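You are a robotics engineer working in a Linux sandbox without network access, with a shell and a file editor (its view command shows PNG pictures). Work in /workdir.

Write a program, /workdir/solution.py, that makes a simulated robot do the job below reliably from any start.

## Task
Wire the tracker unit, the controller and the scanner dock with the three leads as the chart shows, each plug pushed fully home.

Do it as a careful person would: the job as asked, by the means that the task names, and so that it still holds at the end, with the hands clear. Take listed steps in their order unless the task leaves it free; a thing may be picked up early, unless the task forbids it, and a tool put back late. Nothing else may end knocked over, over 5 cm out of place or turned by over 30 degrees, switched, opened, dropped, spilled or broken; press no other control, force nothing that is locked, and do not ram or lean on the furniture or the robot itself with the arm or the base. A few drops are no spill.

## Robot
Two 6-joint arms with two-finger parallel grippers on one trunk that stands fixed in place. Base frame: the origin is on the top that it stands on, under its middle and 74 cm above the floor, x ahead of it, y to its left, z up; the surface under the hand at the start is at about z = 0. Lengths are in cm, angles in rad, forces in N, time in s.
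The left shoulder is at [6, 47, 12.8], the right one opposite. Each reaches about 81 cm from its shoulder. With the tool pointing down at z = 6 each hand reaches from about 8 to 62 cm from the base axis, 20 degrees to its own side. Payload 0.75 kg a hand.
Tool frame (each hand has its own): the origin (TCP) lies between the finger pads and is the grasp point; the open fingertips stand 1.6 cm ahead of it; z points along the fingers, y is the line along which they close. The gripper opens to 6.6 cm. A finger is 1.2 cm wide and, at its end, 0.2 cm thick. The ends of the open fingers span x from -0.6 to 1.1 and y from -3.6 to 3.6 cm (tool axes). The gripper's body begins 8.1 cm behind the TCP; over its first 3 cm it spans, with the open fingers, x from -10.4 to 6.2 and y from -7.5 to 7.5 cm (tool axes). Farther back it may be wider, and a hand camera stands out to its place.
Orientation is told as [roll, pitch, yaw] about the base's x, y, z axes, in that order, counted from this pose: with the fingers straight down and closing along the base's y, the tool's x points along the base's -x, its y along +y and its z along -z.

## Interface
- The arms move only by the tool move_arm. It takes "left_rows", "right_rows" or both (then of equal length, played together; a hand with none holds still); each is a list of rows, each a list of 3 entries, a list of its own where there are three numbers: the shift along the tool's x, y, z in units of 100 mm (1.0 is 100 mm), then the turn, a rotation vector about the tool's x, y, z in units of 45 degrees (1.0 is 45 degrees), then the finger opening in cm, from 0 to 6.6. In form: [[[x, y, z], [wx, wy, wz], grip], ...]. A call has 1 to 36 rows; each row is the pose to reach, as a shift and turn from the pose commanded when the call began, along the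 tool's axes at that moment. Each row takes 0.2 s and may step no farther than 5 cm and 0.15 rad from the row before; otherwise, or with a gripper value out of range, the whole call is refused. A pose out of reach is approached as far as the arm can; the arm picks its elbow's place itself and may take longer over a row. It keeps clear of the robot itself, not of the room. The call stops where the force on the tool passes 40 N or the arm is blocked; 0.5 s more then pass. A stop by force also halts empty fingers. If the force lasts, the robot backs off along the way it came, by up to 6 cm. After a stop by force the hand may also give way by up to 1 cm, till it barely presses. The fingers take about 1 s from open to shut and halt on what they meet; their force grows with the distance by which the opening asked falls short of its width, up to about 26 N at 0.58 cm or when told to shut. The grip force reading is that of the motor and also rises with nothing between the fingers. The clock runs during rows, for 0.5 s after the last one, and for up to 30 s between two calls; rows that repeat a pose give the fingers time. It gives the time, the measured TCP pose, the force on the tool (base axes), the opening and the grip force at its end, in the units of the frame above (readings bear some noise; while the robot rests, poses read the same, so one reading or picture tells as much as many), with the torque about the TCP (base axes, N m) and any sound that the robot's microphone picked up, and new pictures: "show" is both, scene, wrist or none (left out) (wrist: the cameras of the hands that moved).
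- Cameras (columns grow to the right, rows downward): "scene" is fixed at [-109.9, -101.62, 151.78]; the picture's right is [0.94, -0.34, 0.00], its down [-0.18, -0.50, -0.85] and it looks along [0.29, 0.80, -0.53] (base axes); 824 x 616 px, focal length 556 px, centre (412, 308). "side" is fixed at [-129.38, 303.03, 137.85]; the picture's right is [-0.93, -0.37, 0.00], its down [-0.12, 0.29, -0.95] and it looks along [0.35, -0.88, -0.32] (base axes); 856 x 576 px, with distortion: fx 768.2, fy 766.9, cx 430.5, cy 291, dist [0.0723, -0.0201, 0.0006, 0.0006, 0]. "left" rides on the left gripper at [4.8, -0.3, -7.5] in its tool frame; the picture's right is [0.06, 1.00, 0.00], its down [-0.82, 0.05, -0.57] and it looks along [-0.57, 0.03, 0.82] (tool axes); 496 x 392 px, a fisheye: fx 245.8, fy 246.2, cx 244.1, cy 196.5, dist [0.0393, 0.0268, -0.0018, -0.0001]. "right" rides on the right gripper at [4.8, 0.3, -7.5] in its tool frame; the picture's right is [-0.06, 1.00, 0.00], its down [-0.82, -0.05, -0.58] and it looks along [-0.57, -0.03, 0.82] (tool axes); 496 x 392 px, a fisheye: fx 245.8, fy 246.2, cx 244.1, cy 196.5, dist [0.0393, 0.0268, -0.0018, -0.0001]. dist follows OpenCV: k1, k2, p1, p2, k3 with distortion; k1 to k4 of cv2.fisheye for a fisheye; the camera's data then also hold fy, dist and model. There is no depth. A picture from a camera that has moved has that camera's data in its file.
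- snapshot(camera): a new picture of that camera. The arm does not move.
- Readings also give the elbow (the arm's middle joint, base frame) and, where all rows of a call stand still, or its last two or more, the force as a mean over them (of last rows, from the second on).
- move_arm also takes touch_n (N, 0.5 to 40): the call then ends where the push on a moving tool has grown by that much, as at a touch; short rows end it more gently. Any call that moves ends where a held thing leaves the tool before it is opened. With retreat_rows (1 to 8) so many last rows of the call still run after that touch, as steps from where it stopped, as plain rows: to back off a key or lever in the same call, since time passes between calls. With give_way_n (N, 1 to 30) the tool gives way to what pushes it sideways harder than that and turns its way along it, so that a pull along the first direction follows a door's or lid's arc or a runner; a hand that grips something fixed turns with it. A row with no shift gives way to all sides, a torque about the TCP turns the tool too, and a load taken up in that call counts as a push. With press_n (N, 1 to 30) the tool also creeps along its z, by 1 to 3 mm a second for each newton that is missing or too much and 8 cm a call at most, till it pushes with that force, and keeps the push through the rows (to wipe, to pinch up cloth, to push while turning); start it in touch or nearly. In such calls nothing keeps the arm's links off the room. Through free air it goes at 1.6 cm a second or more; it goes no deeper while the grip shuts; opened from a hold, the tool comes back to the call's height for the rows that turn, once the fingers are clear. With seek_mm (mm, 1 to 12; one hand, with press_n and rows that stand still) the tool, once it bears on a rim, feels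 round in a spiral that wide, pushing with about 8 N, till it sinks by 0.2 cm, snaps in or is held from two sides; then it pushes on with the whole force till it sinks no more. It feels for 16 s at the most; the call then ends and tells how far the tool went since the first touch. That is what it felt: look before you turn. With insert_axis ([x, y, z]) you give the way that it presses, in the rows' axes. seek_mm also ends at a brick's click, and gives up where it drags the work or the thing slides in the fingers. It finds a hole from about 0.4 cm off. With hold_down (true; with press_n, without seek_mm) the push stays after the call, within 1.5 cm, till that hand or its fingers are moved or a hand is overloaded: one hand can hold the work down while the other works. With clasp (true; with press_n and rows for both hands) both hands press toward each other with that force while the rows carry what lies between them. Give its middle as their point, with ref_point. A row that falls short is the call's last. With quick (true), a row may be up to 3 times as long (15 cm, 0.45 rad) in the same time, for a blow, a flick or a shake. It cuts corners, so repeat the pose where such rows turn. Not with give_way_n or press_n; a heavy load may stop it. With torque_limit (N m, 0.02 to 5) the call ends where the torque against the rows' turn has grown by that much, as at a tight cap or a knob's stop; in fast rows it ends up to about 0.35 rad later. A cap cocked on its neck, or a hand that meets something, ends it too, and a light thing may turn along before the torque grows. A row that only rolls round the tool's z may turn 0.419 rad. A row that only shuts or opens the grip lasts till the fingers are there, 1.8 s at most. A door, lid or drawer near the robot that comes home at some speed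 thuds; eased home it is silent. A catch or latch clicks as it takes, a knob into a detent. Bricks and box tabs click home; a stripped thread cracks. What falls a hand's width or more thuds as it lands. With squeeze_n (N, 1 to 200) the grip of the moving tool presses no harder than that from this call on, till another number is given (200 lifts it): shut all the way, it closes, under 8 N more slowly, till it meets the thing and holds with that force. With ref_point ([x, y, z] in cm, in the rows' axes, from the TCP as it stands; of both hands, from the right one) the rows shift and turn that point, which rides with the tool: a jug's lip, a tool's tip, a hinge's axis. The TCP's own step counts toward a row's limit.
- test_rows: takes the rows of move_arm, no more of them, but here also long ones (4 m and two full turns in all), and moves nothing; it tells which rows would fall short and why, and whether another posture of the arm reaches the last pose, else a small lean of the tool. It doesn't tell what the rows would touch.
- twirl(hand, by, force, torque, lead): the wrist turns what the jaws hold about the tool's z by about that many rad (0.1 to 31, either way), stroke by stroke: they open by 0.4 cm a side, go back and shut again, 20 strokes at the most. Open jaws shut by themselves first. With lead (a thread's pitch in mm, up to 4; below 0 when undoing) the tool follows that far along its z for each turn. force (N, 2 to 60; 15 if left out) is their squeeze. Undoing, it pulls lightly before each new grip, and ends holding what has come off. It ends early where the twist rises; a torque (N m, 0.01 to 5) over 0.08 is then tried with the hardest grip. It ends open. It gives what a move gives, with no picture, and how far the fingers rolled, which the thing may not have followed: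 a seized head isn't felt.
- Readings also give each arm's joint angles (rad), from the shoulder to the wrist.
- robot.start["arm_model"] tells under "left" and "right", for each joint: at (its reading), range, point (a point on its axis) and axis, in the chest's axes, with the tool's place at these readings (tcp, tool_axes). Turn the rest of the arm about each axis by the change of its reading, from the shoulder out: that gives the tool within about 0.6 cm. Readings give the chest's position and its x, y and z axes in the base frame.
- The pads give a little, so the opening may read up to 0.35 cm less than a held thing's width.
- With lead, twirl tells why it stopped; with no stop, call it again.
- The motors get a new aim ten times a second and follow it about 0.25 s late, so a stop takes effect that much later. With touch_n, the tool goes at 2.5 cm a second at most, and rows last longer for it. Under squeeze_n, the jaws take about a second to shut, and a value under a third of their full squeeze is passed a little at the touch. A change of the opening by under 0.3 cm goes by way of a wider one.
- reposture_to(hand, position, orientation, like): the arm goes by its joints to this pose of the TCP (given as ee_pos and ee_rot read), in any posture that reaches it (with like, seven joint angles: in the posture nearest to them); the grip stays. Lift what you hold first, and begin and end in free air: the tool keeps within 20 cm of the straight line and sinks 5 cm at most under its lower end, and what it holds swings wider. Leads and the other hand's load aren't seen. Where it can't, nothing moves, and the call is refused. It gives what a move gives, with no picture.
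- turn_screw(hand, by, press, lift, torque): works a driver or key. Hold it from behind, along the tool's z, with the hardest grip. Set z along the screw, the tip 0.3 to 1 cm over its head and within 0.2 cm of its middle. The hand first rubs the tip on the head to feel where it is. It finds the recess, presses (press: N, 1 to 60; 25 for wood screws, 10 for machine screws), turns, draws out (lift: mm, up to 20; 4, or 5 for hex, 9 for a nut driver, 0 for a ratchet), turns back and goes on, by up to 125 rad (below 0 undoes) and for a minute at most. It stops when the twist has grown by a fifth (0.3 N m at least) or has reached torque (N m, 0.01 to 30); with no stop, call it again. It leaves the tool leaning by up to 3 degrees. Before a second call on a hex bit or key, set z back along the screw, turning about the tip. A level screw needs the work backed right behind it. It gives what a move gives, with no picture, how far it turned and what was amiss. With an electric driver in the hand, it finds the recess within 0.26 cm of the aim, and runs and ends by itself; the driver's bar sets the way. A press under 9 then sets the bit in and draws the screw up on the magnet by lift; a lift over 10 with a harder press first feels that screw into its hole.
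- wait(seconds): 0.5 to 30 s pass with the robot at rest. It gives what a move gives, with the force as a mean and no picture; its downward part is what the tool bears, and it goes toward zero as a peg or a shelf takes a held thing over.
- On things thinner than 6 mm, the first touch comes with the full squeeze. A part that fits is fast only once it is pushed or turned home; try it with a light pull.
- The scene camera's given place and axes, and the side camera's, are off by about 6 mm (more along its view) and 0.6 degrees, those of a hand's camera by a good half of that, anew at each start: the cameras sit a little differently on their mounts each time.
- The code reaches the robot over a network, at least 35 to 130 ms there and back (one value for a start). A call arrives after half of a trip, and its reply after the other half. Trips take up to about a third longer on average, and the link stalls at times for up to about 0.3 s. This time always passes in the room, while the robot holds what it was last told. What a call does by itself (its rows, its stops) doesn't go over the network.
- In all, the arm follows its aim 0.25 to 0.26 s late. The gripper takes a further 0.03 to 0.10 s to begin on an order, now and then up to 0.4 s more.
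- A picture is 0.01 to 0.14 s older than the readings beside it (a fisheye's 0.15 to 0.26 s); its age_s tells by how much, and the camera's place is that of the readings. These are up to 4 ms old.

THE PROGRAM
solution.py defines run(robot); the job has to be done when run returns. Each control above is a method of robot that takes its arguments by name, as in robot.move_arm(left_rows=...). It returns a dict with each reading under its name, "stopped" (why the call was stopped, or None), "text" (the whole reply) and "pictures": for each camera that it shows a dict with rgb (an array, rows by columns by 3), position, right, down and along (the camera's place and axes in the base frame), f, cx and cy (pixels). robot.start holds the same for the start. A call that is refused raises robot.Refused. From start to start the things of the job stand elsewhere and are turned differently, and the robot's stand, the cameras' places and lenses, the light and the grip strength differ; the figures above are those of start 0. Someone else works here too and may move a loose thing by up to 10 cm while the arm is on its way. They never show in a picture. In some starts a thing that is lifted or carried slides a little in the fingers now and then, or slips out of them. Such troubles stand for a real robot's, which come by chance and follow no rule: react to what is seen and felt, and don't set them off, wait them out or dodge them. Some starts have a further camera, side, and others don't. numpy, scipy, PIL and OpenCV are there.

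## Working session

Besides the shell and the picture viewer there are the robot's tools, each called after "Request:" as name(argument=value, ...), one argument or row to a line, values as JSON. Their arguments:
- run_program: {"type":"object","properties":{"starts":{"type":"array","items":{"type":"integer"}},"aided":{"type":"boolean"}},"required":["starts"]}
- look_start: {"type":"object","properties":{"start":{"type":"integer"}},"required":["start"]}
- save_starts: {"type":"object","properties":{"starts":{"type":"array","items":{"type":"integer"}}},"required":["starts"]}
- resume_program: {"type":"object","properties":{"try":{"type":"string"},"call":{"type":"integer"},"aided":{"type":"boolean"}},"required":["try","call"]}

Start 0 reads:
time_s: 0.0
left_ee_pos: [28.63, 20.93, 29.89]
left_ee_rot: [0.014, 0.012, -0.002]
left_ft_force: [-0.2, -0.4, -0.6]
left_moment: [-0.01, -0.04, 0.03]
left_finger_gap: 6.59
left_finger_force: 0.1
left_joint angles: [0.855, -0.007, 0.0, 1.342, 0.0, 1.827, 0.853]
left_elbow: [9.78, 42.66, 42.74]
right_ee_pos: [28.43, -4.05, 25.09]
right_ee_rot: [-0.021, 0.012, 0.008]
right_ft_force: [-0.6, 0.1, -0.5]
right_moment: [0.03, -0.03, 0.0]
right_finger_gap: 6.6
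right_finger_force: 0.0
right_joint angles: [1.089, 0.539, 0.0, 0.707, 0.002, 1.92, 1.079]
right_elbow: [15.47, -28.72, 35.19]
chest position: [0.01, 0.02, 12.82]
chest axes: [[1.0, 0.0, 0.0], [0.0, 1.0, 0.0], [0.0, 0.0, 1.0]]
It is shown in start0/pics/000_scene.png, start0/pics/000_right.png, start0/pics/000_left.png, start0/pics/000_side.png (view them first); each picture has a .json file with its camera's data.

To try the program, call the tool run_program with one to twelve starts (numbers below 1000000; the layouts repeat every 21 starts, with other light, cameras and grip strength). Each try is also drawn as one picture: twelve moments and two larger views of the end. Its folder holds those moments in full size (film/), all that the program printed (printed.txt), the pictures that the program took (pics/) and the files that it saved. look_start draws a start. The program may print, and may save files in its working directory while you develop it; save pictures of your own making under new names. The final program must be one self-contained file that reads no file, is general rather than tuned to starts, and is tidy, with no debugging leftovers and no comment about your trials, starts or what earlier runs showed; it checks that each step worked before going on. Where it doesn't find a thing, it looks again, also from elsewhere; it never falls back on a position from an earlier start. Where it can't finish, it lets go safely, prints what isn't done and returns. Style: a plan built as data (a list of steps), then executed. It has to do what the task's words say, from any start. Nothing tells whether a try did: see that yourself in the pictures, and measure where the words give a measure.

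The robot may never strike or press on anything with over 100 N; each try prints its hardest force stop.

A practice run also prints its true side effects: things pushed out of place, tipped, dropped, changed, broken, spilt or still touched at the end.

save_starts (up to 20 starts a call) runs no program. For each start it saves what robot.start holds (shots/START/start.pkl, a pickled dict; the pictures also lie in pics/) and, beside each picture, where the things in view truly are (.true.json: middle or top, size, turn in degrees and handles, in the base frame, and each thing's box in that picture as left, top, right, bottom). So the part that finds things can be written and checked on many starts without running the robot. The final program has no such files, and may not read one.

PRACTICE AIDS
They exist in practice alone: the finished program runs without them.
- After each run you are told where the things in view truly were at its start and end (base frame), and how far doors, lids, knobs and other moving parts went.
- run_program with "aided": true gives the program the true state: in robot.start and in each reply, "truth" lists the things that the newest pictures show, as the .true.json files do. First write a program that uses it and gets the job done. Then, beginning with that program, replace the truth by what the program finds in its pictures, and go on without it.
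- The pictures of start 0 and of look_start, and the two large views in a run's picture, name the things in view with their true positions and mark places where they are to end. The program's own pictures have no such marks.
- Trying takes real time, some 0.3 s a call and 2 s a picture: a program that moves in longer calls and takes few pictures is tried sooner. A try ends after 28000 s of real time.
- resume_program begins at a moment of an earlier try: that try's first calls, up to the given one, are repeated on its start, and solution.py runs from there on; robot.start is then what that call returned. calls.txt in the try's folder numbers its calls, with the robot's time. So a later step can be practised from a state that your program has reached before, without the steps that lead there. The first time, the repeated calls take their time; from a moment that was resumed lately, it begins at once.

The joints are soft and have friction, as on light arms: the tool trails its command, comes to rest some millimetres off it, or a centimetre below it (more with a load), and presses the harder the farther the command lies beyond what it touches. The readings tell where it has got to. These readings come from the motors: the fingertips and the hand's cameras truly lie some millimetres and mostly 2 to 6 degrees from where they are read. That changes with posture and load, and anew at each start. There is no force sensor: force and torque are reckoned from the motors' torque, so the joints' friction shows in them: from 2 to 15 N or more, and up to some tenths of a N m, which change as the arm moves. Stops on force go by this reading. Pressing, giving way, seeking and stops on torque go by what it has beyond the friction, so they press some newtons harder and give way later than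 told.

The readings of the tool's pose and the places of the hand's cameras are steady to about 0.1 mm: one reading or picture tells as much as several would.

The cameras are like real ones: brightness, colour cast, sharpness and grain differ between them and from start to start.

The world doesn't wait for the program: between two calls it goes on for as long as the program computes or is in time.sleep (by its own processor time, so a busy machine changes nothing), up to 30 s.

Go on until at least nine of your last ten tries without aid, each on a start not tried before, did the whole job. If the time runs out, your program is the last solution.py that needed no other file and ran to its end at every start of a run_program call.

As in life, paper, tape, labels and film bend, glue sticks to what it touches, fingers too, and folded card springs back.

```bash
cd /workdir; ls -laR . | head -50; nproc; free -g; python3 -c "import cv2, numpy, scipy; print(cv2.__version__, numpy.__version__, scipy.__version__)"; for f in start0/pics/*.json; do echo $f; cat $f; echo; done
```

```text
.:
total 16
drwxr-xr-x  4 agent agent 4096 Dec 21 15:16 .
drwxr-xr-x 22 root  root  4096 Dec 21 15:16 ..
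drwxr-xr-x  2 agent agent 4096 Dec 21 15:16 pics
drwxr-xr-x  3 agent agent 4096 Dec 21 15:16 start0

./pics:
total 8
drwxr-xr-x 2 agent agent 4096 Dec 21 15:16 .
drwxr-xr-x 4 agent agent 4096 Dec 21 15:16 ..

./start0:
total 12
drwxr-xr-x 3 agent agent 4096 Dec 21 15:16 .
drwxr-xr-x 4 agent agent 4096 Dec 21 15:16 ..
drwxr-xr-x 2 agent agent 4096 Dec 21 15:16 pics

./start0/pics:
total 1736
drwxr-xr-x 2 agent agent   4096 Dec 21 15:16 .
drwxr-xr-x 3 agent agent   4096 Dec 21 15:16 ..
-rw-r--r-- 1 agent agent    271 Jan  1  1970 000_left.json
-rw-r--r-- 1 agent agent 263606 Jan  1  1970 000_left.png
-rw-r--r-- 1 agent agent    273 Jan  1  1970 000_right.json
-rw-r--r-- 1 agent agent 238199 Jan  1  1970 000_right.png
-rw-r--r-- 1 agent agent    198 Jan  1  1970 000_scene.json
-rw-r--r-- 1 agent agent 691046 Jan  1  1970 000_scene.png
-rw-r--r-- 1 agent agent    278 Jan  1  1970 000_side.json
-rw-r--r-- 1 agent agent 551253 Jan  1  1970 000_side.png
2
               total        used        free      shared  buff/cache   available
Mem:               3           0           3           0           0           3
Swap:              0           0           0
4.12.0 2.3.5 1.16.1
start0/pics/000_left.json
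{"position": [23.91, 20.51, 37.34], "right": [-0.0584, 0.9981, 0.0154], "down": [0.8232, 0.0394, 0.5664], "along": [0.5648, 0.0458, -0.824], "f": 245.8, "cx": 244.1, "cy": 196.5, "fy": 246.2, "dist": [0.0393, 0.0268, -0.0018, -0.0001], "model": "fisheye", "age_s": 0.186}
start0/pics/000_right.json
{"position": [23.73, -3.7, 32.58], "right": [0.0489, 0.9986, -0.0212], "down": [0.8235, -0.0282, 0.5666], "along": [0.5652, -0.0452, -0.8237], "f": 245.8, "cx": 244.1, "cy": 196.5, "fy": 246.2, "dist": [0.0393, 0.0268, -0.0018, -0.0001], "model": "fisheye", "age_s": 0.208}
start0/pics/000_scene.json
{"position": [-109.9, -101.62, 151.78], "right": [0.9395, -0.3426, 0.0], "down": [-0.1812, -0.4969, -0.8487], "along": [0.2908, 0.7973, -0.5289], "f": 555.6, "cx": 412.0, "cy": 308.0, "age_s": 0.02}
start0/pics/000_side.json
{"position": [-129.38, 303.03, 137.85], "right": [-0.9274, -0.3741, 0.0], "down": [-0.1185, 0.2939, -0.9485], "along": [0.3548, -0.8796, -0.3169], "f": 768.2, "cx": 430.5, "cy": 291.0, "fy": 766.9, "dist": [0.0723, -0.0201, 0.0006, 0.0006, 0], "model": "radial", "age_s": 0.037}
```

View /workdir/start0/pics/000_scene.png

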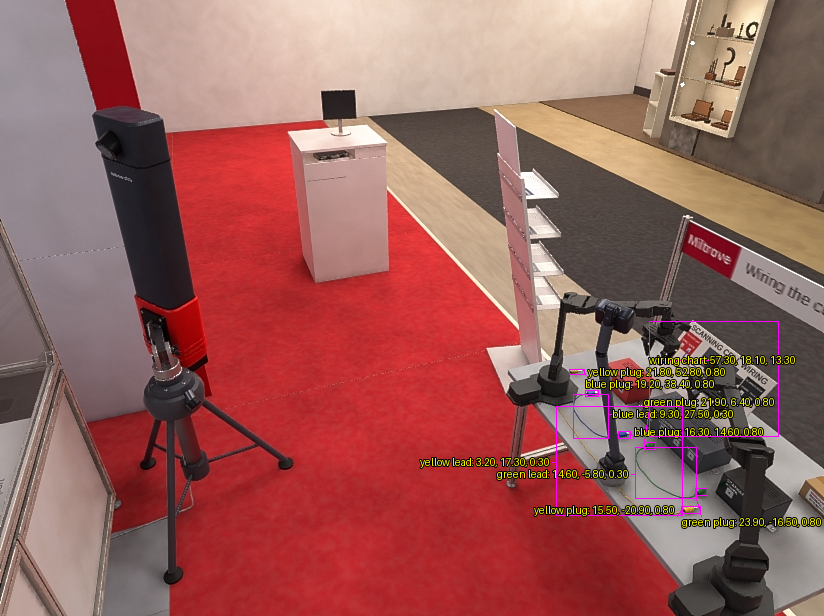

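View /workdir/start0/pics/000_right.png

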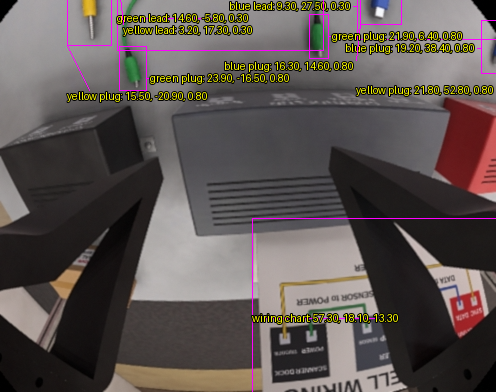

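View /workdir/start0/pics/000_left.png

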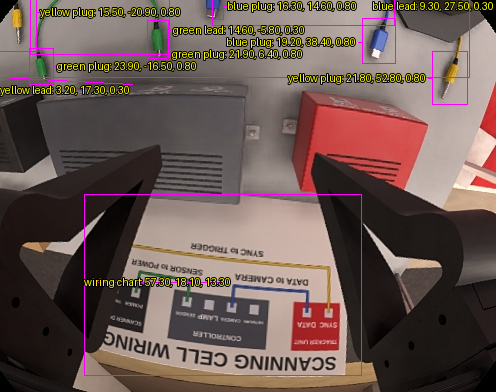

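View /workdir/start0/pics/000_side.png

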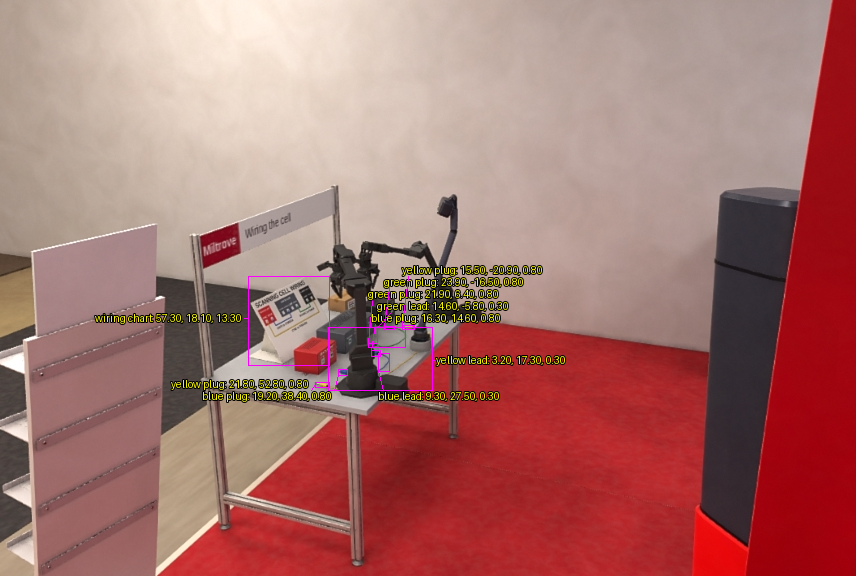

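Request:
save_starts(
  starts=[0,1,2,3,4,5,6,7,8,9,10,11,12,13,14,15,16,17,18,19],
)

```text
shots/0: start.pkl, pics/000_scene.true.json, pics/000_right.true.json, pics/000_left.true.json, pics/000_side.true.json
shots/1: start.pkl, pics/000_scene.true.json, pics/000_right.true.json, pics/000_left.true.json, pics/000_side.true.json
shots/2: start.pkl, pics/000_scene.true.json, pics/000_right.true.json, pics/000_left.true.json, pics/000_side.true.json
shots/3: start.pkl, pics/000_scene.true.json, pics/000_right.true.json, pics/000_left.true.json, pics/000_side.true.json
shots/4: start.pkl, pics/000_scene.true.json, pics/000_right.true.json, pics/000_left.true.json, pics/000_side.true.json
shots/5: start.pkl, pics/000_scene.true.json, pics/000_right.true.json, pics/000_left.true.json, pics/000_side.true.json
shots/6: start.pkl, pics/000_scene.true.json, pics/000_right.true.json, pics/000_left.true.json, pics/000_side.true.json
shots/7: start.pkl, pics/000_scene.true.json, pics/000_right.true.json, pics/000_left.true.json, pics/000_side.true.json
shots/8: start.pkl, pics/000_scene.true.json, pics/000_right.true.json, pics/000_left.true.json, pics/000_side.true.json
shots/9: start.pkl, pics/000_scene.true.json, pics/000_right.true.json, pics/000_left.true.json, pics/000_side.true.json
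shots/10: start.pkl, pics/000_scene.true.json, pics/000_right.true.json, pics/000_left.true.json, pics/000_side.true.json
shots/11: start.pkl, pics/000_scene.true.json, pics/000_right.true.json, pics/000_left.true.json, pics/000_side.true.json
shots/12: start.pkl, pics/000_scene.true.json, pics/000_right.true.json, pics/000_left.true.json, pics/000_side.true.json
shots/13: start.pkl, pics/000_scene.true.json, pics/000_right.true.json, pics/000_left.true.json, pics/000_side.true.json
shots/14: start.pkl, pics/000_scene.true.json, pics/000_right.true.json, pics/000_left.true.json, pics/000_side.true.json
shots/15: start.pkl, pics/000_scene.true.json, pics/000_right.true.json, pics/000_left.true.json, pics/000_side.true.json
shots/16: start.pkl, pics/000_scene.true.json, pics/000_right.true.json, pics/000_left.true.json, pics/000_side.true.json
shots/17: start.pkl, pics/000_scene.true.json, pics/000_right.true.json, pics/000_left.true.json, pics/000_side.true.json
shots/18: start.pkl, pics/000_scene.true.json, pics/000_right.true.json, pics/000_left.true.json, pics/000_side.true.json
shots/19: start.pkl, pics/000_scene.true.json, pics/000_right.true.json, pics/000_left.true.json, pics/000_side.true.json
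```

```bash
cd /workdir; ls -R shots | head -40; cat shots/0/pics/*left.true.json; python3 -c "
import pickle
d=pickle.load(open('shots/0/start.pkl','rb'))
for k,v in d.items():
    if k=='pictures':
        for kk,vv in v.items(): print(kk,{a:(b if a!='rgb' else b.shape) for a,b in vv.items()})
    else: print(k,repr(v))
"
```

```text
shots:
0
1
10
11
12
13
14
15
16
17
18
19
2
3
4
5
6
7
8
9

shots/0:
pics
start.pkl

shots/0/pics:
000_left.json
000_left.png
000_left.true.json
000_right.json
000_right.png
000_right.true.json
000_scene.json
000_scene.png
000_scene.true.json
000_side.json
000_side.png
000_side.true.json

{"time_s": 0.0, "things": [{"name": "blue lead", "centre": [9.3, 27.5, 0.3], "corners": [[10.9, 37.4, 0.2], [8.3, 17.4, 0.2], [13.8, 14.9, 0.8], [16.7, 38.7, 0.8]], "top_z": 0.8, "box": [212, -68, 394, 25]}, {"name": "blue plug", "centre": [19.2, 38.4, 0.8], "size": [1.8, 1.6, 5.5], "yaw": -97.0, "tilt": 90, "foot_top_z": [0.0, 1.6], "box": [362, 18, 395, 63]}, {"name": "blue plug", "centre": [16.3, 14.6, 0.8], "size": [1.8, 1.6, 5.5], "yaw": -97.0, "tilt": 90, "foot_top_z": [0.0, 1.6], "box": [205, -22, 223, 19]}, {"name": "green lead", "centre": [14.6, -5.8, 0.3], "corners": [[19.5, 6.2, 0.8], [13.6, 3.4, 0.2], [16.1, -15.6, 0.2], [21.5, -16.7, 0.8]], "top_z": 0.8, "box": [30, -37, 169, 54]}, {"name": "green plug", "centre": [21.9, 6.4, 0.8], "size": [1.6, 1.6, 5.2], "yaw": -85.0, "tilt": 90, "foot_top_z": [0.0, 1.6], "box": [147, 20, 168, 58]}, {"name": "green plug", "centre": [23.9, -16.5, 0.8], "size": [1.6, 1.6, 5.2], "yaw": -85.0, "tilt": 90, "foot_top_z": [0.0, 1.6], "box": [29, 48, 53, 84]}, {"name": "yellow lead", "centre": [3.2, 17.3, 0.3], "corners": [[6.6, 50.2, 0.2], [1.8, -17.1, 0.2], [12.1, -20.6, 0.8], [18.5, 53.1, 0.8]], "top_z": 0.8, "box":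 [-24, -79, 469, 77]}, {"name": "yellow plug", "centre": [21.8, 52.8, 0.8], "size": [1.6, 1.6, 7.2], "yaw": -95.0, "tilt": 90, "foot_top_z": [0.0, 1.6], "box": [432, 51, 467, 104]}, {"name": "yellow plug", "centre": [15.5, -20.9, 0.8], "size": [1.6, 1.6, 7.2], "yaw": -95.0, "tilt": 90, "foot_top_z": [0.0, 1.6], "box": [-1, -6, 36, 51]}, {"name": "wiring chart", "centre": [57.3, 18.1, 13.3], "size": [42.0, 19.3, 26.5], "yaw": -93.0, "tilt": 0, "foot_top_z": [0.0, 26.5], "box": [84, 194, 361, 375]}]}stopped None
text 'time_s: 0.0\nleft_ee_pos: [28.63, 20.93, 29.89]\nleft_ee_rot: [0.014, 0.012, -0.002]\nleft_ft_force: [-0.2, -0.4, -0.6]\nleft_moment: [-0.01, -0.04, 0.03]\nleft_finger_gap: 6.59\nleft_finger_force: 0.1\nleft_joint angles: [0.855, -0.007, 0.0, 1.342, 0.0, 1.827, 0.853]\nleft_elbow: [9.78, 42.66, 42.74]\nright_ee_pos: [28.43, -4.05, 25.09]\nright_ee_rot: [-0.021, 0.012, 0.008]\nright_ft_force: [-0.6, 0.1, -0.5]\nright_moment: [0.03, -0.03, 0.0]\nright_finger_gap: 6.6\nright_finger_force: 0.0\nright_joint angles: [1.089, 0.539, 0.0, 0.707, 0.002, 1.92, 1.079]\nright_elbow: [15.47, -28.72, 35.19]\nchest position: [0.01, 0.02, 12.82]\nchest axes: [[1.0, 0.0, 0.0], [0.0, 1.0, 0.0], [0.0, 0.0, 1.0]]'
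time_s 0.0
left_ee_pos [28.63, 20.93, 29.89]
left_ee_rot [0.014, 0.012, -0.002]
left_ft_force [-0.2, -0.4, -0.6]
left_moment [-0.01, -0.04, 0.03]
left_finger_gap 6.59
left_finger_force 0.1
left_joint angles [0.855, -0.007, 0.0, 1.342, 0.0, 1.827, 0.853]
left_elbow [9.78, 42.66, 42.74]
right_ee_pos [28.43, -4.05, 25.09]
right_ee_rot [-0.021, 0.012, 0.008]
right_ft_force [-0.6, 0.1, -0.5]
right_moment [0.03, -0.03, 0.0]
right_finger_gap 6.6
right_finger_force 0.0
right_joint angles [1.089, 0.539, 0.0, 0.707, 0.002, 1.92, 1.079]
right_elbow [15.47, -28.72, 35.19]
chest position [0.01, 0.02, 12.82]
chest axes [[1.0, 0.0, 0.0], [0.0, 1.0, 0.0], [0.0, 0.0, 1.0]]
scene {'position': array([-109.9 , -101.62,  151.78]), 'right': array([ 0.9395, -0.3426,  0.    ]), 'down': array([-0.1812, -0.4969, -0.8487]), 'along': array([ 0.2908,  0.7973, -0.5289]), 'f': 555.6, 'cx': 412.0, 'cy': 308.0, 'age_s': 0.02, 'rgb': (616, 824, 3)}
right {'position': array([23.73, -3.7 , 32.58]), 'right': array([ 0.0489,  0.9986, -0.0212]), 'down': array([ 0.8235, -0.0282,  0.5666]), 'along': array([ 0.5652, -0.0452, -0.8237]), 'f': 245.8, 'cx': 244.1, 'cy': 196.5, 'fy': 246.2, 'dist': array([ 0.0393,  0.0268, -0.0018, -0.0001]), 'model': 'fisheye', 'age_s': 0.208, 'rgb': (392, 496, 3)}
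left {'position': array([23.91, 20.51, 37.34]), 'right': array([-0.0584,  0.9981,  0.0154]), 'down': array([0.8232, 0.0394, 0.5664]), 'along': array([ 0.5648,  0.0458, -0.824 ]), 'f': 245.8, 'cx': 244.1, 'cy': 196.5, 'fy': 246.2, 'dist': array([ 0.0393,  0.0268, -0.0018, -0.0001]), 'model': 'fisheye', 'age_s': 0.186, 'rgb': (392, 496, 3)}
side {'position': array([-129.38,  303.03,  137.85]), 'right': array([-0.9274, -0.3741,  0.    ]), 'down': array([-0.1185,  0.2939, -0.9485]), 'along': array([ 0.3548, -0.8796, -0.3169]), 'f': 768.2, 'cx': 430.5, 'cy': 291.0, 'fy': 766.9, 'dist': array([ 0.0723, -0.0201,  0.0006,  0.0006,  0.    ]), 'model': 'radial', 'age_s': 0.037, 'rgb': (576, 856, 3)}
arm_model {'left': {'at': [0.85591, -0.00733, 0.0, 1.34163, 0.00035, 1.82701, 0.85277], 'range': [[-3.05433, 3.05433], [-1.81514, 1.22173], [0.0, 0.0], [0.03491, 3.10669], [-3.05433, 3.05433], [-1.8326, 2.19911], [-3.05433, 3.05433]], 'point': [[6.0, 47.0, -4.8], [6.0, 47.0, 0.0], [6.0, 47.0, 0.0], [9.76, 42.67, 30.05], [22.51, 27.99, 34.73], [28.88, 20.64, 37.07], [28.74, 20.8, 26.6]], 'axis': [[0.0, 0.0, -1.0], [0.7551, 0.6556, 0.0], [0.0, 0.0, 0.0], [0.7551, 0.6556, 0.0], [-0.6373, 0.7341, -0.2342], [0.7552, 0.6555, -0.0003], [0.0132, -0.0147, 0.9998]], 'slides': [False, False, False, False, False, False, False], 'tcp': [28.62, 20.94, 17.1], 'tool_axes': [[-0.9999, 0.0024, 0.0124], [0.0026, 0.9999, 0.0147], [-0.0124, 0.0147, -0.9998]]}, 'right': {'at': [1.08909, 0.53913, 0.0, 0.70721, 0.00157, 1.91986, 1.07914], 'range': [[-3.05433, 3.05433], [-1.81514, 1.22173], [0.0, 0.0], [0.03491, 3.10669], [-3.05433, 3.05433], [-1.8326, 2.19911], [-3.05433, 3.05433]], 'point': [[6.0, -47.0, -4.8], [6.0, -47.0, 0.0], [6.0, -47.0, 0.0], [15.5, -28.82, 22.69], [24.29, -12.02, 29.07], [28.68, -3.62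, 32.26], [28.54, -3.84, 21.79]], 'axis': [[0.0, 0.0, 1.0], [-0.8862, 0.4633, 0.0], [0.0, 0.0, 0.0], [-0.8862, 0.4633, 0.0], [0.4391, 0.8399, 0.3188], [-0.8864, 0.4628, 0.0016], [-0.0127, -0.021, -0.9997]], 'slides': [False, False, False, False, False, False, False], 'tcp': [28.43, -4.04, 12.29], 'tool_axes': [[-0.9999, -0.0095, 0.0121], [-0.0098, 0.9997, -0.0209], [-0.0119, -0.021, -0.9997]]}}
```

```bash
cd /workdir; cat > mont.py <<'E'
import sys, cv2, numpy as np
def mont(files, out, cols=3, scale=1.0, rot=False, crop=None):
    ims=[]
    for f in files:
        im=cv2.imread(f) if isinstance(f,str) else f
        if crop: im=im[crop[1]:crop[3],crop[0]:crop[2]]
        if rot: im=im[::-1,::-1].copy()
        if scale!=1: im=cv2.resize(im,None,fx=scale,fy=scale,interpolation=cv2.INTER_CUBIC)
        im=im.copy()
        if isinstance(f,str): cv2.putText(im,f[-32:],(4,14),cv2.FONT_HERSHEY_SIMPLEX,0.45,(0,255,255),1)
        ims.append(im)
    h=max(i.shape[0] for i in ims); w=max(i.shape[1] for i in ims)
    rows=(len(ims)+cols-1)//cols
    M=np.zeros((rows*h,cols*w,3),np.uint8)
    for k,i in enumerate(ims): M[k//cols*h:k//cols*h+i.shape[0],k%cols*w:k%cols*w+i.shape[1]]=i
    cv2.imwrite(out,M)
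if __name__=='__main__':
    import argparse
    p=argparse.ArgumentParser(); p.add_argument('files',nargs='+'); p.add_argument('-o',default='/tmp/m.png'); p.add_argument('-c',type=int,default=3); p.add_argument('-s',type=float,default=1); p.add_argument('-r',action='store_true'); p.add_argument('--crop',type=int,nargs=4)
    a=p.parse_args(); mont(a.files,a.o,a.c,a.s,a.r,a.crop)
E
python3 mont.py -r -c 4 -o /tmp/a.png $(for i in 1 2 3 4 5 6; do echo shots/$i/pics/000_left.png shots/$i/pics/000_right.png; done)
python3 mont.py -c 3 -s 2 --crop 490 270 824 616 -o /tmp/b.png $(for i in 0 1 2 3 4 5; do echo shots/$i/pics/000_scene.png; done)
python3 - <<'E'
import json,pickle
for s in range(20):
    t=json.load(open(f'shots/{s}/pics/000_scene.true.json'))['things']
    d=pickle.load(open(f'shots/{s}/start.pkl','rb'))
    print(s,d['left_ee_pos'],d['right_ee_pos'],d['chest position'], d['scene']['position'])
    print('   ',[(x['name'][:8],x['centre'][:2],x.get('yaw')) for x in t if 'lead' not in x['name']])
E
```

```text
Traceback (most recent call last):
  File "<stdin>", line 5, in <module>
KeyError: 'scene'
```

View /tmp/a.png

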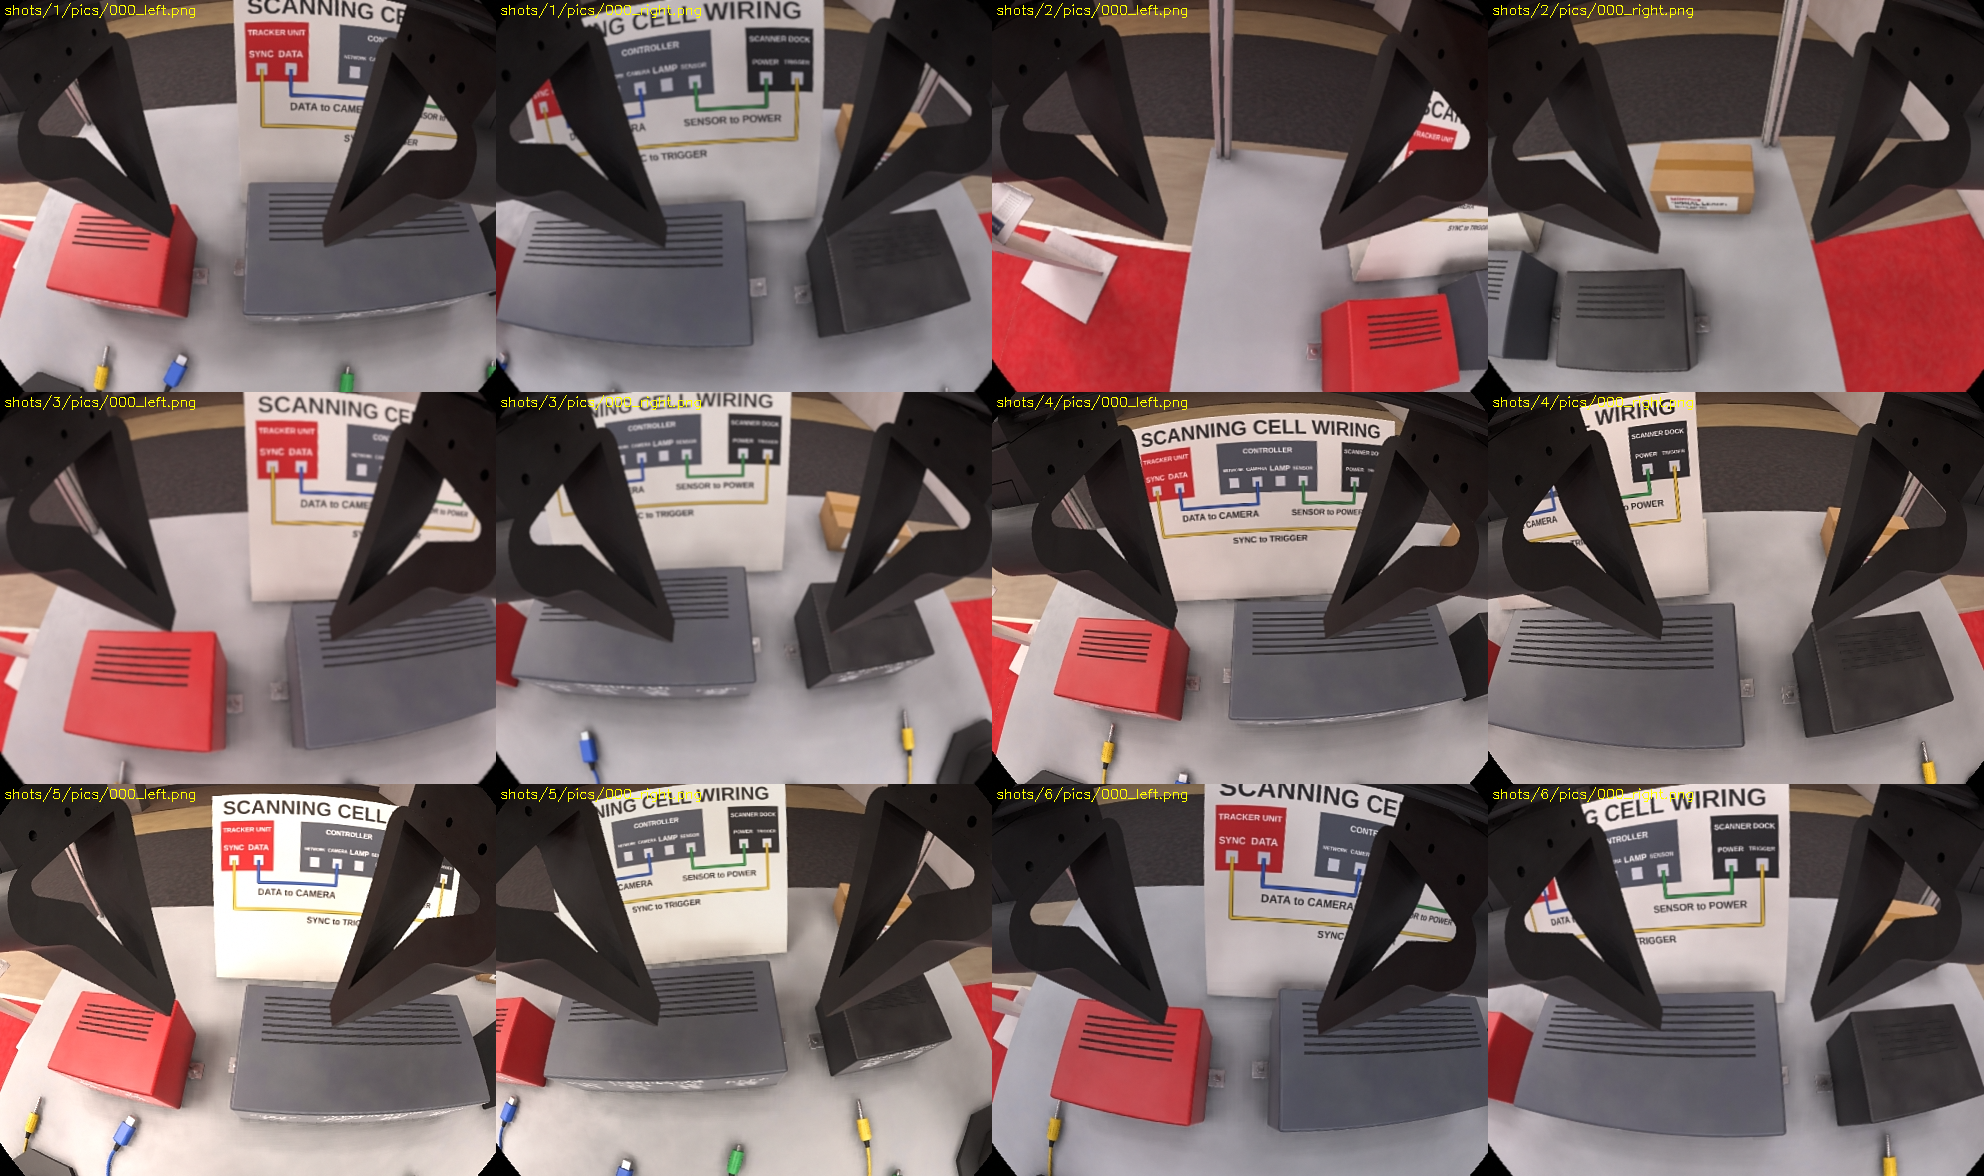

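View /tmp/b.png

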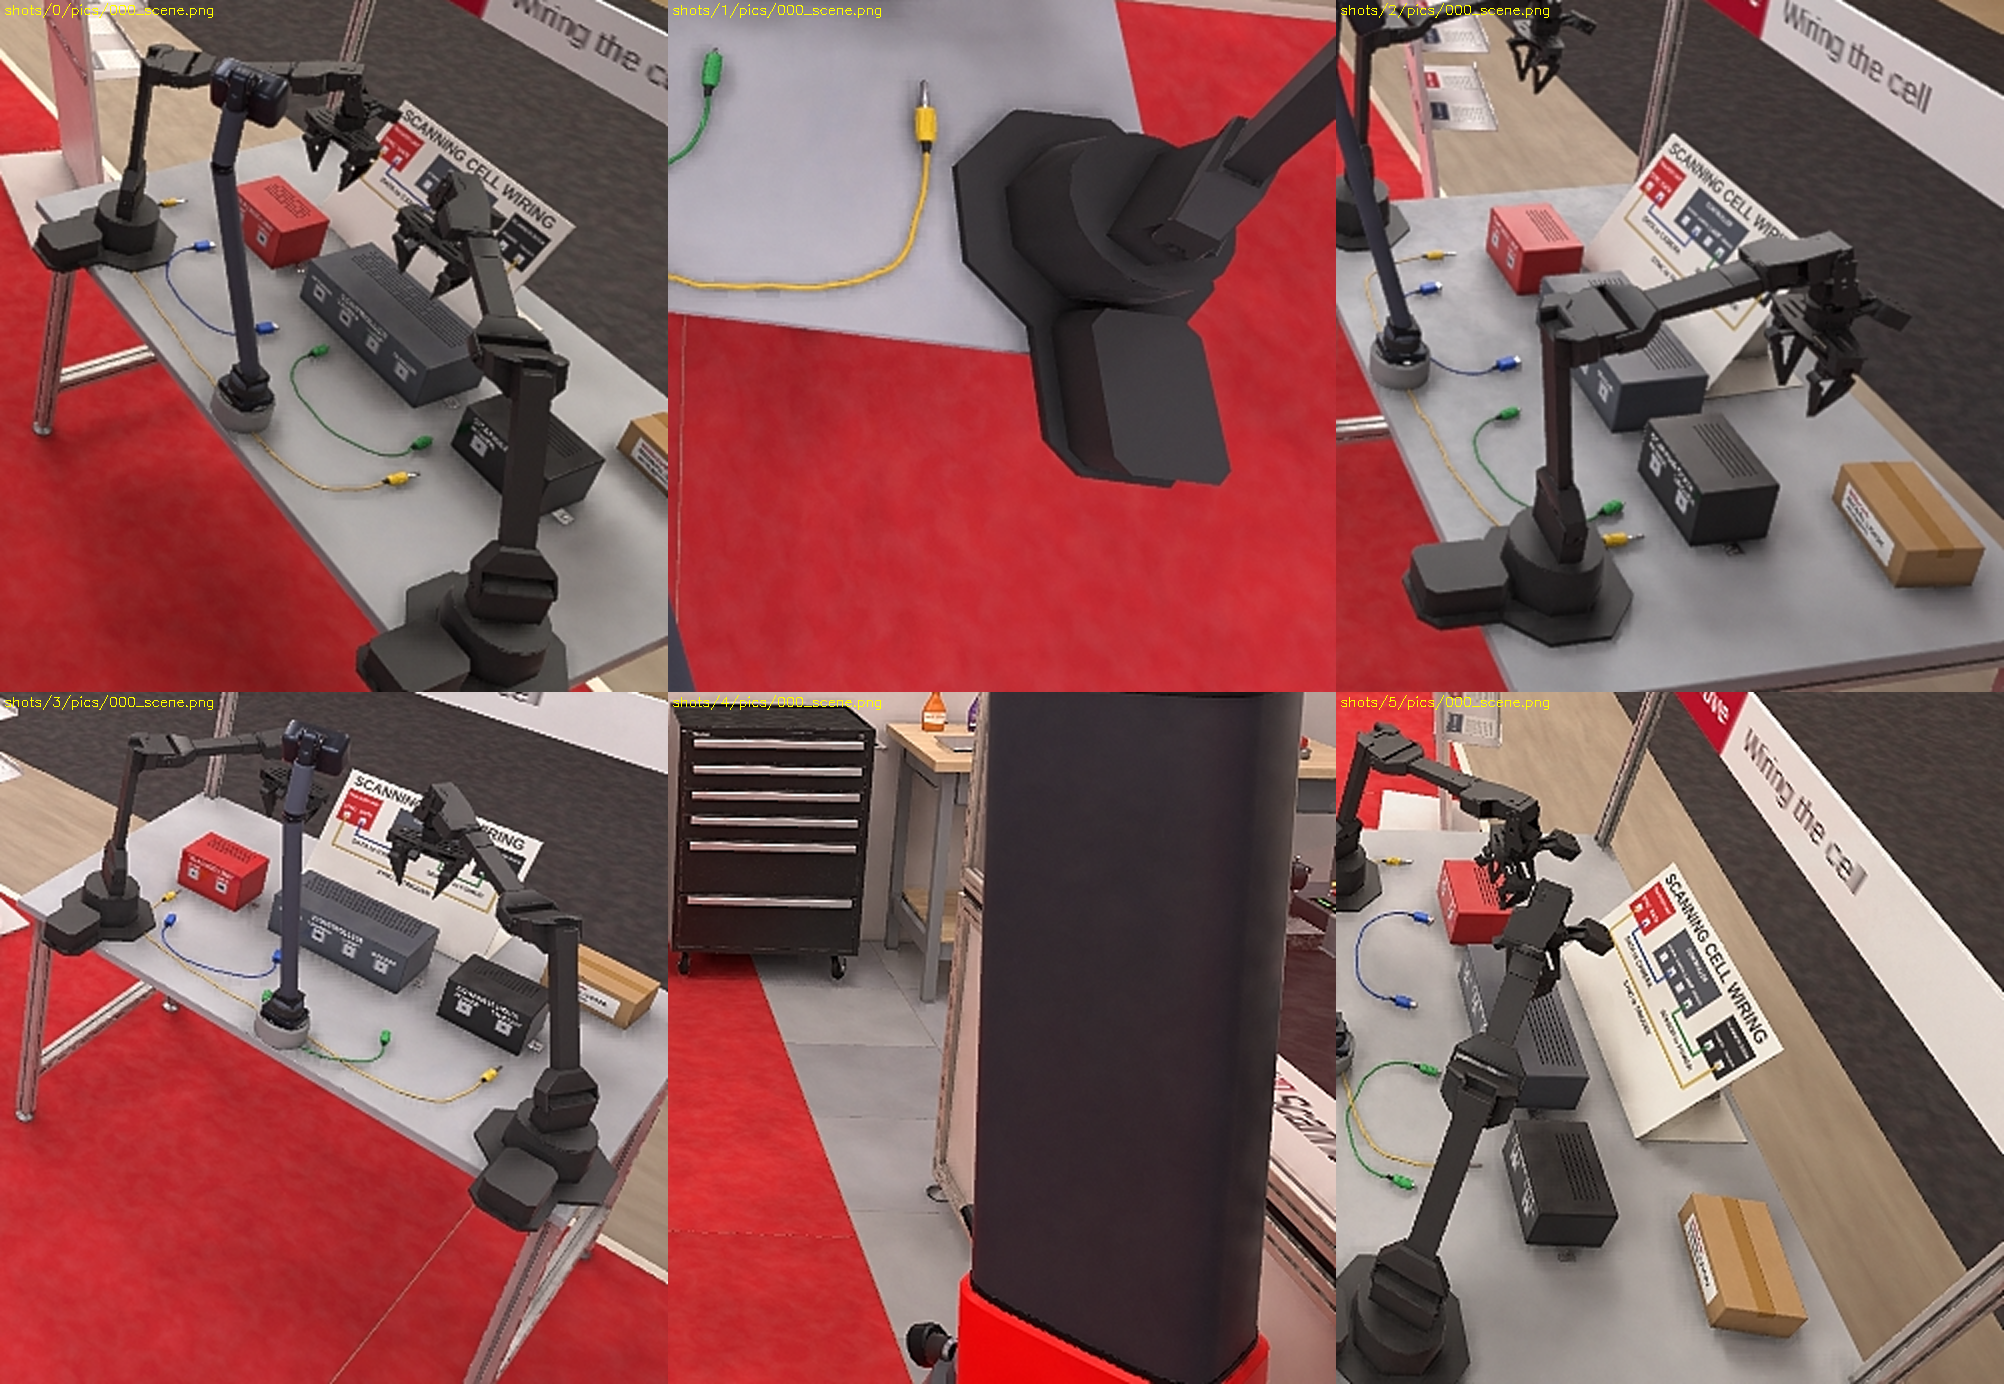

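```bash
cd /workdir; python3 - <<'E'
import json,pickle,glob
for s in range(20):
    T={}
    for f in glob.glob(f'shots/{s}/pics/*.true.json'):
        for x in json.load(open(f))['things']: T[(x['name'],tuple(x['centre']))]=x
    d=pickle.load(open(f'shots/{s}/start.pkl','rb'))
    P=d['pictures']
    print(s,d['left_ee_pos'],d['right_ee_pos'],d['chest position'], P['scene']['position'],P['scene']['rgb'].shape,P['left']['rgb'].shape,P['left']['f'],list(P), d['arm_model']['left']['point'][0])
    print('   ',[(x['name'][:1],*x['centre'][:2],x.get('yaw')) for k,x in sorted(T.items()) if 'lead' not in x['name']])
E
python3 mont.py -c 4 -s 0.6 -o /tmp/b.png $(for i in 1 4 6 7 8 9 10 11 12 13 14 15 16 17 18 19; do echo shots/$i/pics/000_scene.png; done)
python3 mont.py -r -c 6 -s 0.67 -o /tmp/a.png $(for i in 7 8 9 10 11 12 13 14 15 16 17 18 19; do echo shots/$i/pics/000_left.png shots/$i/pics/000_right.png; done)
```

```text
0 [28.63, 20.93, 29.89] [28.43, -4.05, 25.09] [0.01, 0.02, 12.82] [-109.9  -101.62  151.78] (616, 824, 3) (392, 496, 3) 245.8 ['scene', 'right', 'left', 'side'] [6.0, 47.0, -4.8]
    [('b', 16.3, 14.6, -97.0), ('b', 19.2, 38.4, -97.0), ('g', 21.9, 6.4, -85.0), ('g', 23.9, -16.5, -85.0), ('w', 57.3, 18.1, -93.0), ('y', 15.5, -20.9, -95.0), ('y', 21.8, 52.8, -95.0)]
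1 [30.61, 17.66, 25.33] [33.66, -10.32, 25.13] [0.0, -0.0, 12.81] [-10.25   0.77  63.67] (616, 824, 3) (392, 496, 3) 245.8 ['scene', 'right', 'left', 'side'] [6.0, 47.0, -4.8]
    [('b', 12.1, 6.6, -112.0), ('b', 21.1, 28.8, -112.0), ('g', 16.7, -14.9, -98.0), ('g', 20.0, 7.9, -98.0), ('w', 55.5, 0.5, -91.0), ('y', 14.6, -34.5, -94.0), ('y', 19.5, 39.4, -94.0)]
2 [39.65, 47.16, 30.04] [35.48, -48.31, 30.71] [-0.02, 0.0, 12.8] [ -65.93 -166.27  135.87] (616, 824, 3) (392, 496, 3) 245.8 ['scene', 'right', 'left', 'side'] [6.0, 47.0, -4.8]
    [('b', 12.7, 21.8, -76.0), ('b', 18.4, -1.5, -76.0), ('g', 13.8, -13.7, -73.0), ('g', 20.6, -35.7, -73.0), ('y', 18.6, 32.4, -90.0), ('y', 19.2, -41.6, -89.0)]
3 [34.22, 24.04, 25.3] [27.8, -7.28, 27.29] [-0.0, 0.02, 12.81] [-176.88  -71.89  154.41] (616, 824, 3) (392, 496, 3) 245.8 ['scene', 'right', 'left', 'side'] [6.0, 47.0, -4.8]
    [('b', 13.9, 35.6, -73.0), ('b', 20.8, 12.6, -73.0), ('g', 6.7, 7.1, -71.0), ('g', 13.4, -14.8, -72.0), ('w', 59.2, 3.4, -91.0), ('y', 19.1, -32.7, -97.0), ('y', 22.4, 41.2, -93.0)]
4 [31.26, 16.69, 29.56] [33.87, -9.45, 25.17] [-0.01, -0.01, 12.8] [-85.65 235.94 106.21] (616, 824, 3) (392, 496, 3) 245.8 ['scene', 'right', 'left', 'side'] [6.0, 47.0, -4.8]
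    [('b', 16.3, 3.1, -95.0), ('b', 18.4, 27.0, -95.0), ('g', 5.4, 7.9, -76.0), ('g', 11.1, -14.4, -75.0), ('w', 59.7, 14.9, -87.0), ('y', 20.6, -34.9, -92.0), ('y', 23.1, 39.0, -92.0)]
5 [30.77, 17.45, 27.47] [28.37, -4.76, 28.9] [0.0, 0.0, 12.78] [ -22.28 -103.99  148.  ] (616, 824, 3) (392, 496, 3) 245.8 ['scene', 'right', 'left', 'side'] [6.0, 47.0, -4.8]
    [('b', 16.3, 12.3, -108.0), ('b', 23.5, 35.2, -108.0), ('g', 10.5, -24.7, -111.0), ('g', 18.5, -3.1, -110.0), ('w', 61.2, 5.8, -89.0), ('y', 20.9, -21.4, -90.0), ('y', 21.0, 52.7, -90.0)]
6 [34.77, 23.21, 25.31] [34.58, -6.49, 25.12] [0.0, 0.01, 12.81] [-10.07   1.87  63.99] (616, 824, 3) (392, 496, 3) 245.8 ['scene', 'right', 'left', 'side'] [6.0, 47.0, -4.8]
    [('b', 6.8, 7.6, -109.0), ('b', 14.7, 30.4, -109.0), ('g', 13.5, -25.6, -100.0), ('g', 14.8, -2.5, -99.0), ('w', 56.4, 8.5, -90.0), ('y', 22.9, -24.5, -94.0), ('y', 24.5, 49.5, -91.0)]
7 [30.0, 47.11, 32.42] [23.68, -34.54, 38.52] [0.01, -0.02, 12.82] [-205.    -88.81   94.43] (616, 824, 3) (392, 496, 3) 245.8 ['scene', 'right', 'left', 'side'] [6.0, 47.0, -4.8]
    [('b', 6.8, -9.8, -124.0), ('b', 19.8, 10.4, -126.0), ('g', 17.5, -26.1, -100.0), ('g', 21.4, -3.4, -100.0), ('y', 22.0, 29.9, -87.0), ('y', 23.4, -44.1, -89.0)]
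8 [31.59, 15.86, 25.22] [33.25, -11.41, 25.22] [-0.0, 0.02, 12.83] [-164.39 -112.14   83.49] (616, 824, 3) (392, 496, 3) 245.8 ['scene', 'right', 'left', 'side'] [6.0, 47.0, -4.8]
    [('b', 9.1, 12.0, -121.0), ('b', 21.6, 32.5, -122.0), ('g', 12.7, -20.9, -111.0), ('g', 20.9, 0.7, -111.0), ('w', 61.3, 5.4, -89.0), ('y', 19.4, 39.9, -88.0), ('y', 22.4, -34.0, -88.0)]
9 [30.74, 17.43, 25.29] [33.96, -9.22, 25.15] [0.02, -0.0, 12.8] [-9.91  1.1  63.97] (616, 824, 3) (392, 496, 3) 245.8 ['scene', 'right', 'left', 'side'] [6.0, 47.0, -4.8]
    [('b', 16.6, 6.1, -107.0), ('b', 23.7, 29.0, -107.0), ('g', 5.6, 10.0, -65.0), ('g', 15.4, -10.8, -65.0), ('w', 55.9, 6.4, -93.0), ('y', 12.9, -33.0, -97.0), ('y', 21.9, 40.5, -97.0)]
10 [27.88, 7.77, 28.14] [30.71, -17.56, 25.32] [0.01, 0.0, 12.79] [-9.74 -0.87 64.07] (616, 824, 3) (392, 496, 3) 245.8 ['scene', 'right', 'left', 'side'] [6.0, 47.0, -4.8]
    [('b', 10.8, 31.8, -88.0), ('b', 12.9, 8.5, -86.0), ('g', 15.8, -23.1, -108.0), ('g', 22.8, -1.1, -108.0), ('w', 57.9, -2.4, -82.0), ('y', 19.0, 29.3, -85.0), ('y', 27.1, -44.3, -84.0)]
11 [32.48, 13.94, 25.29] [33.37, -11.37, 25.18] [0.01, 0.0, 12.79] [-9.46 -0.22 64.26] (616, 824, 3) (392, 496, 3) 245.8 ['scene', 'right', 'left', 'side'] [6.0, 47.0, -4.8]
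    [('b', 10.7, 35.0, -65.0), ('b', 20.6, 13.1, -65.0), ('g', 13.6, 2.3, -88.0), ('g', 16.9, -20.4, -87.0), ('w', 58.2, -0.2, -81.0), ('y', 22.8, 34.4, -85.0), ('y', 31.4, -39.1, -84.0)]
12 [30.14, 18.49, 25.25] [34.02, -8.97, 25.15] [-0.0, -0.0, 12.8] [-261.56 -129.92   98.16] (616, 824, 3) (392, 496, 3) 245.8 ['scene', 'right', 'left', 'side'] [6.0, 47.0, -4.8]
    [('b', 11.0, 10.0, -119.0), ('b', 22.6, 31.0, -119.0), ('g', 15.8, -21.0, -96.0), ('g', 18.4, 1.9, -96.0), ('w', 56.8, 4.7, -89.0), ('y', 14.8, -37.3, -92.0), ('y', 17.3, 36.7, -92.0)]
13 [39.61, 47.04, 27.91] [35.59, -38.9, 28.57] [0.02, 0.01, 12.77] [-9.82 -0.73 63.99] (616, 824, 3) (392, 496, 3) 245.8 ['scene', 'right', 'left', 'side'] [6.0, 47.0, -4.8]
    [('b', 15.2, -1.4, -110.0), ('b', 23.3, 21.2, -110.0), ('g', 11.7, -31.9, -116.0), ('g', 21.8, -11.2, -116.0), ('y', 18.8, 31.0, -89.0), ('y', 20.7, -43.0, -89.0)]
14 [26.43, 11.85, 29.64] [32.68, -13.39, 27.38] [0.01, -0.01, 12.79] [-110.8   272.35  116.12] (616, 824, 3) (392, 496, 3) 245.8 ['scene', 'right', 'left', 'side'] [6.0, 47.0, -4.8]
    [('b', 15.9, 6.6, -100.0), ('b', 19.9, 30.3, -100.0), ('g', 23.4, 1.5, -88.0), ('g', 24.3, -21.5, -88.0), ('w', 59.8, 0.9, -90.0), ('y', 15.3, -33.7, -94.0), ('y', 20.9, 40.1, -94.0)]
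15 [29.65, 19.4, 30.99] [28.39, -4.75, 27.58] [0.0, -0.01, 12.8] [ -81.85 -195.75  141.81] (616, 824, 3) (392, 496, 3) 245.8 ['scene', 'right', 'left', 'side'] [6.0, 47.0, -4.8]
    [('b', 14.8, 35.0, -73.0), ('b', 21.9, 12.0, -73.0), ('g', 10.6, 4.1, -66.0), ('g', 20.3, -16.7, -65.0), ('w', 56.8, 1.5, -91.0), ('y', 20.8, 51.4, -89.0), ('y', 21.9, -22.6, -89.0)]
16 [30.31, 18.26, 25.28] [34.44, -7.15, 25.08] [0.01, -0.01, 12.78] [ -36.65 -111.49  145.71] (616, 824, 3) (392, 496, 3) 245.8 ['scene', 'right', 'left', 'side'] [6.0, 47.0, -4.8]
    [('b', 12.9, 10.6, -116.0), ('b', 23.3, 32.2, -116.0), ('g', 19.5, 5.8, -90.0), ('g', 19.6, -17.3, -90.0), ('w', 61.5, 0.5, -90.0), ('y', 20.7, -25.4, -93.0), ('y', 24.9, 48.5, -93.0)]
17 [39.64, 46.85, 28.18] [31.81, -39.32, 28.91] [-0.02, -0.0, 12.81] [   3.53 -152.47  129.25] (616, 824, 3) (392, 496, 3) 245.8 ['scene', 'right', 'left', 'side'] [6.0, 47.0, -4.8]
    [('b', 18.2, -0.9, -102.0), ('b', 23.1, 22.6, -102.0), ('g', 14.5, -31.8, -96.0), ('g', 16.9, -8.9, -96.0), ('y', 13.8, 36.3, -86.0), ('y', 19.2, -37.5, -86.0)]
18 [30.0, 46.9, 31.62] [29.06, -30.2, 32.16] [-0.01, -0.0, 12.8] [-134.25  200.12  149.22] (616, 824, 3) (392, 496, 3) 245.8 ['scene', 'right', 'left', 'side'] [6.0, 47.0, -4.8]
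    [('b', 8.4, 19.1, -74.0), ('b', 13.7, -4.4, -73.0), ('g', 7.3, -12.8, -54.0), ('g', 19.3, -32.5, -55.0), ('y', 14.7, 27.8, -77.0), ('y', 22.8, -45.8, -86.0)]
19 [30.02, 47.02, 32.37] [29.44, -29.76, 33.42] [-0.0, -0.01, 12.8] [ -80.21 -117.14  149.49] (616, 824, 3) (392, 496, 3) 245.8 ['scene', 'right', 'left', 'side'] [6.0, 47.0, -4.8]
    [('b', 17.9, 22.0, -76.0), ('b', 23.5, -1.3, -76.0), ('g', 6.9, -10.1, -60.0), ('g', 18.5, -30.1, -60.0), ('y', 9.7, 32.0, -80.0), ('y', 22.1, -40.9, -80.0)]
```

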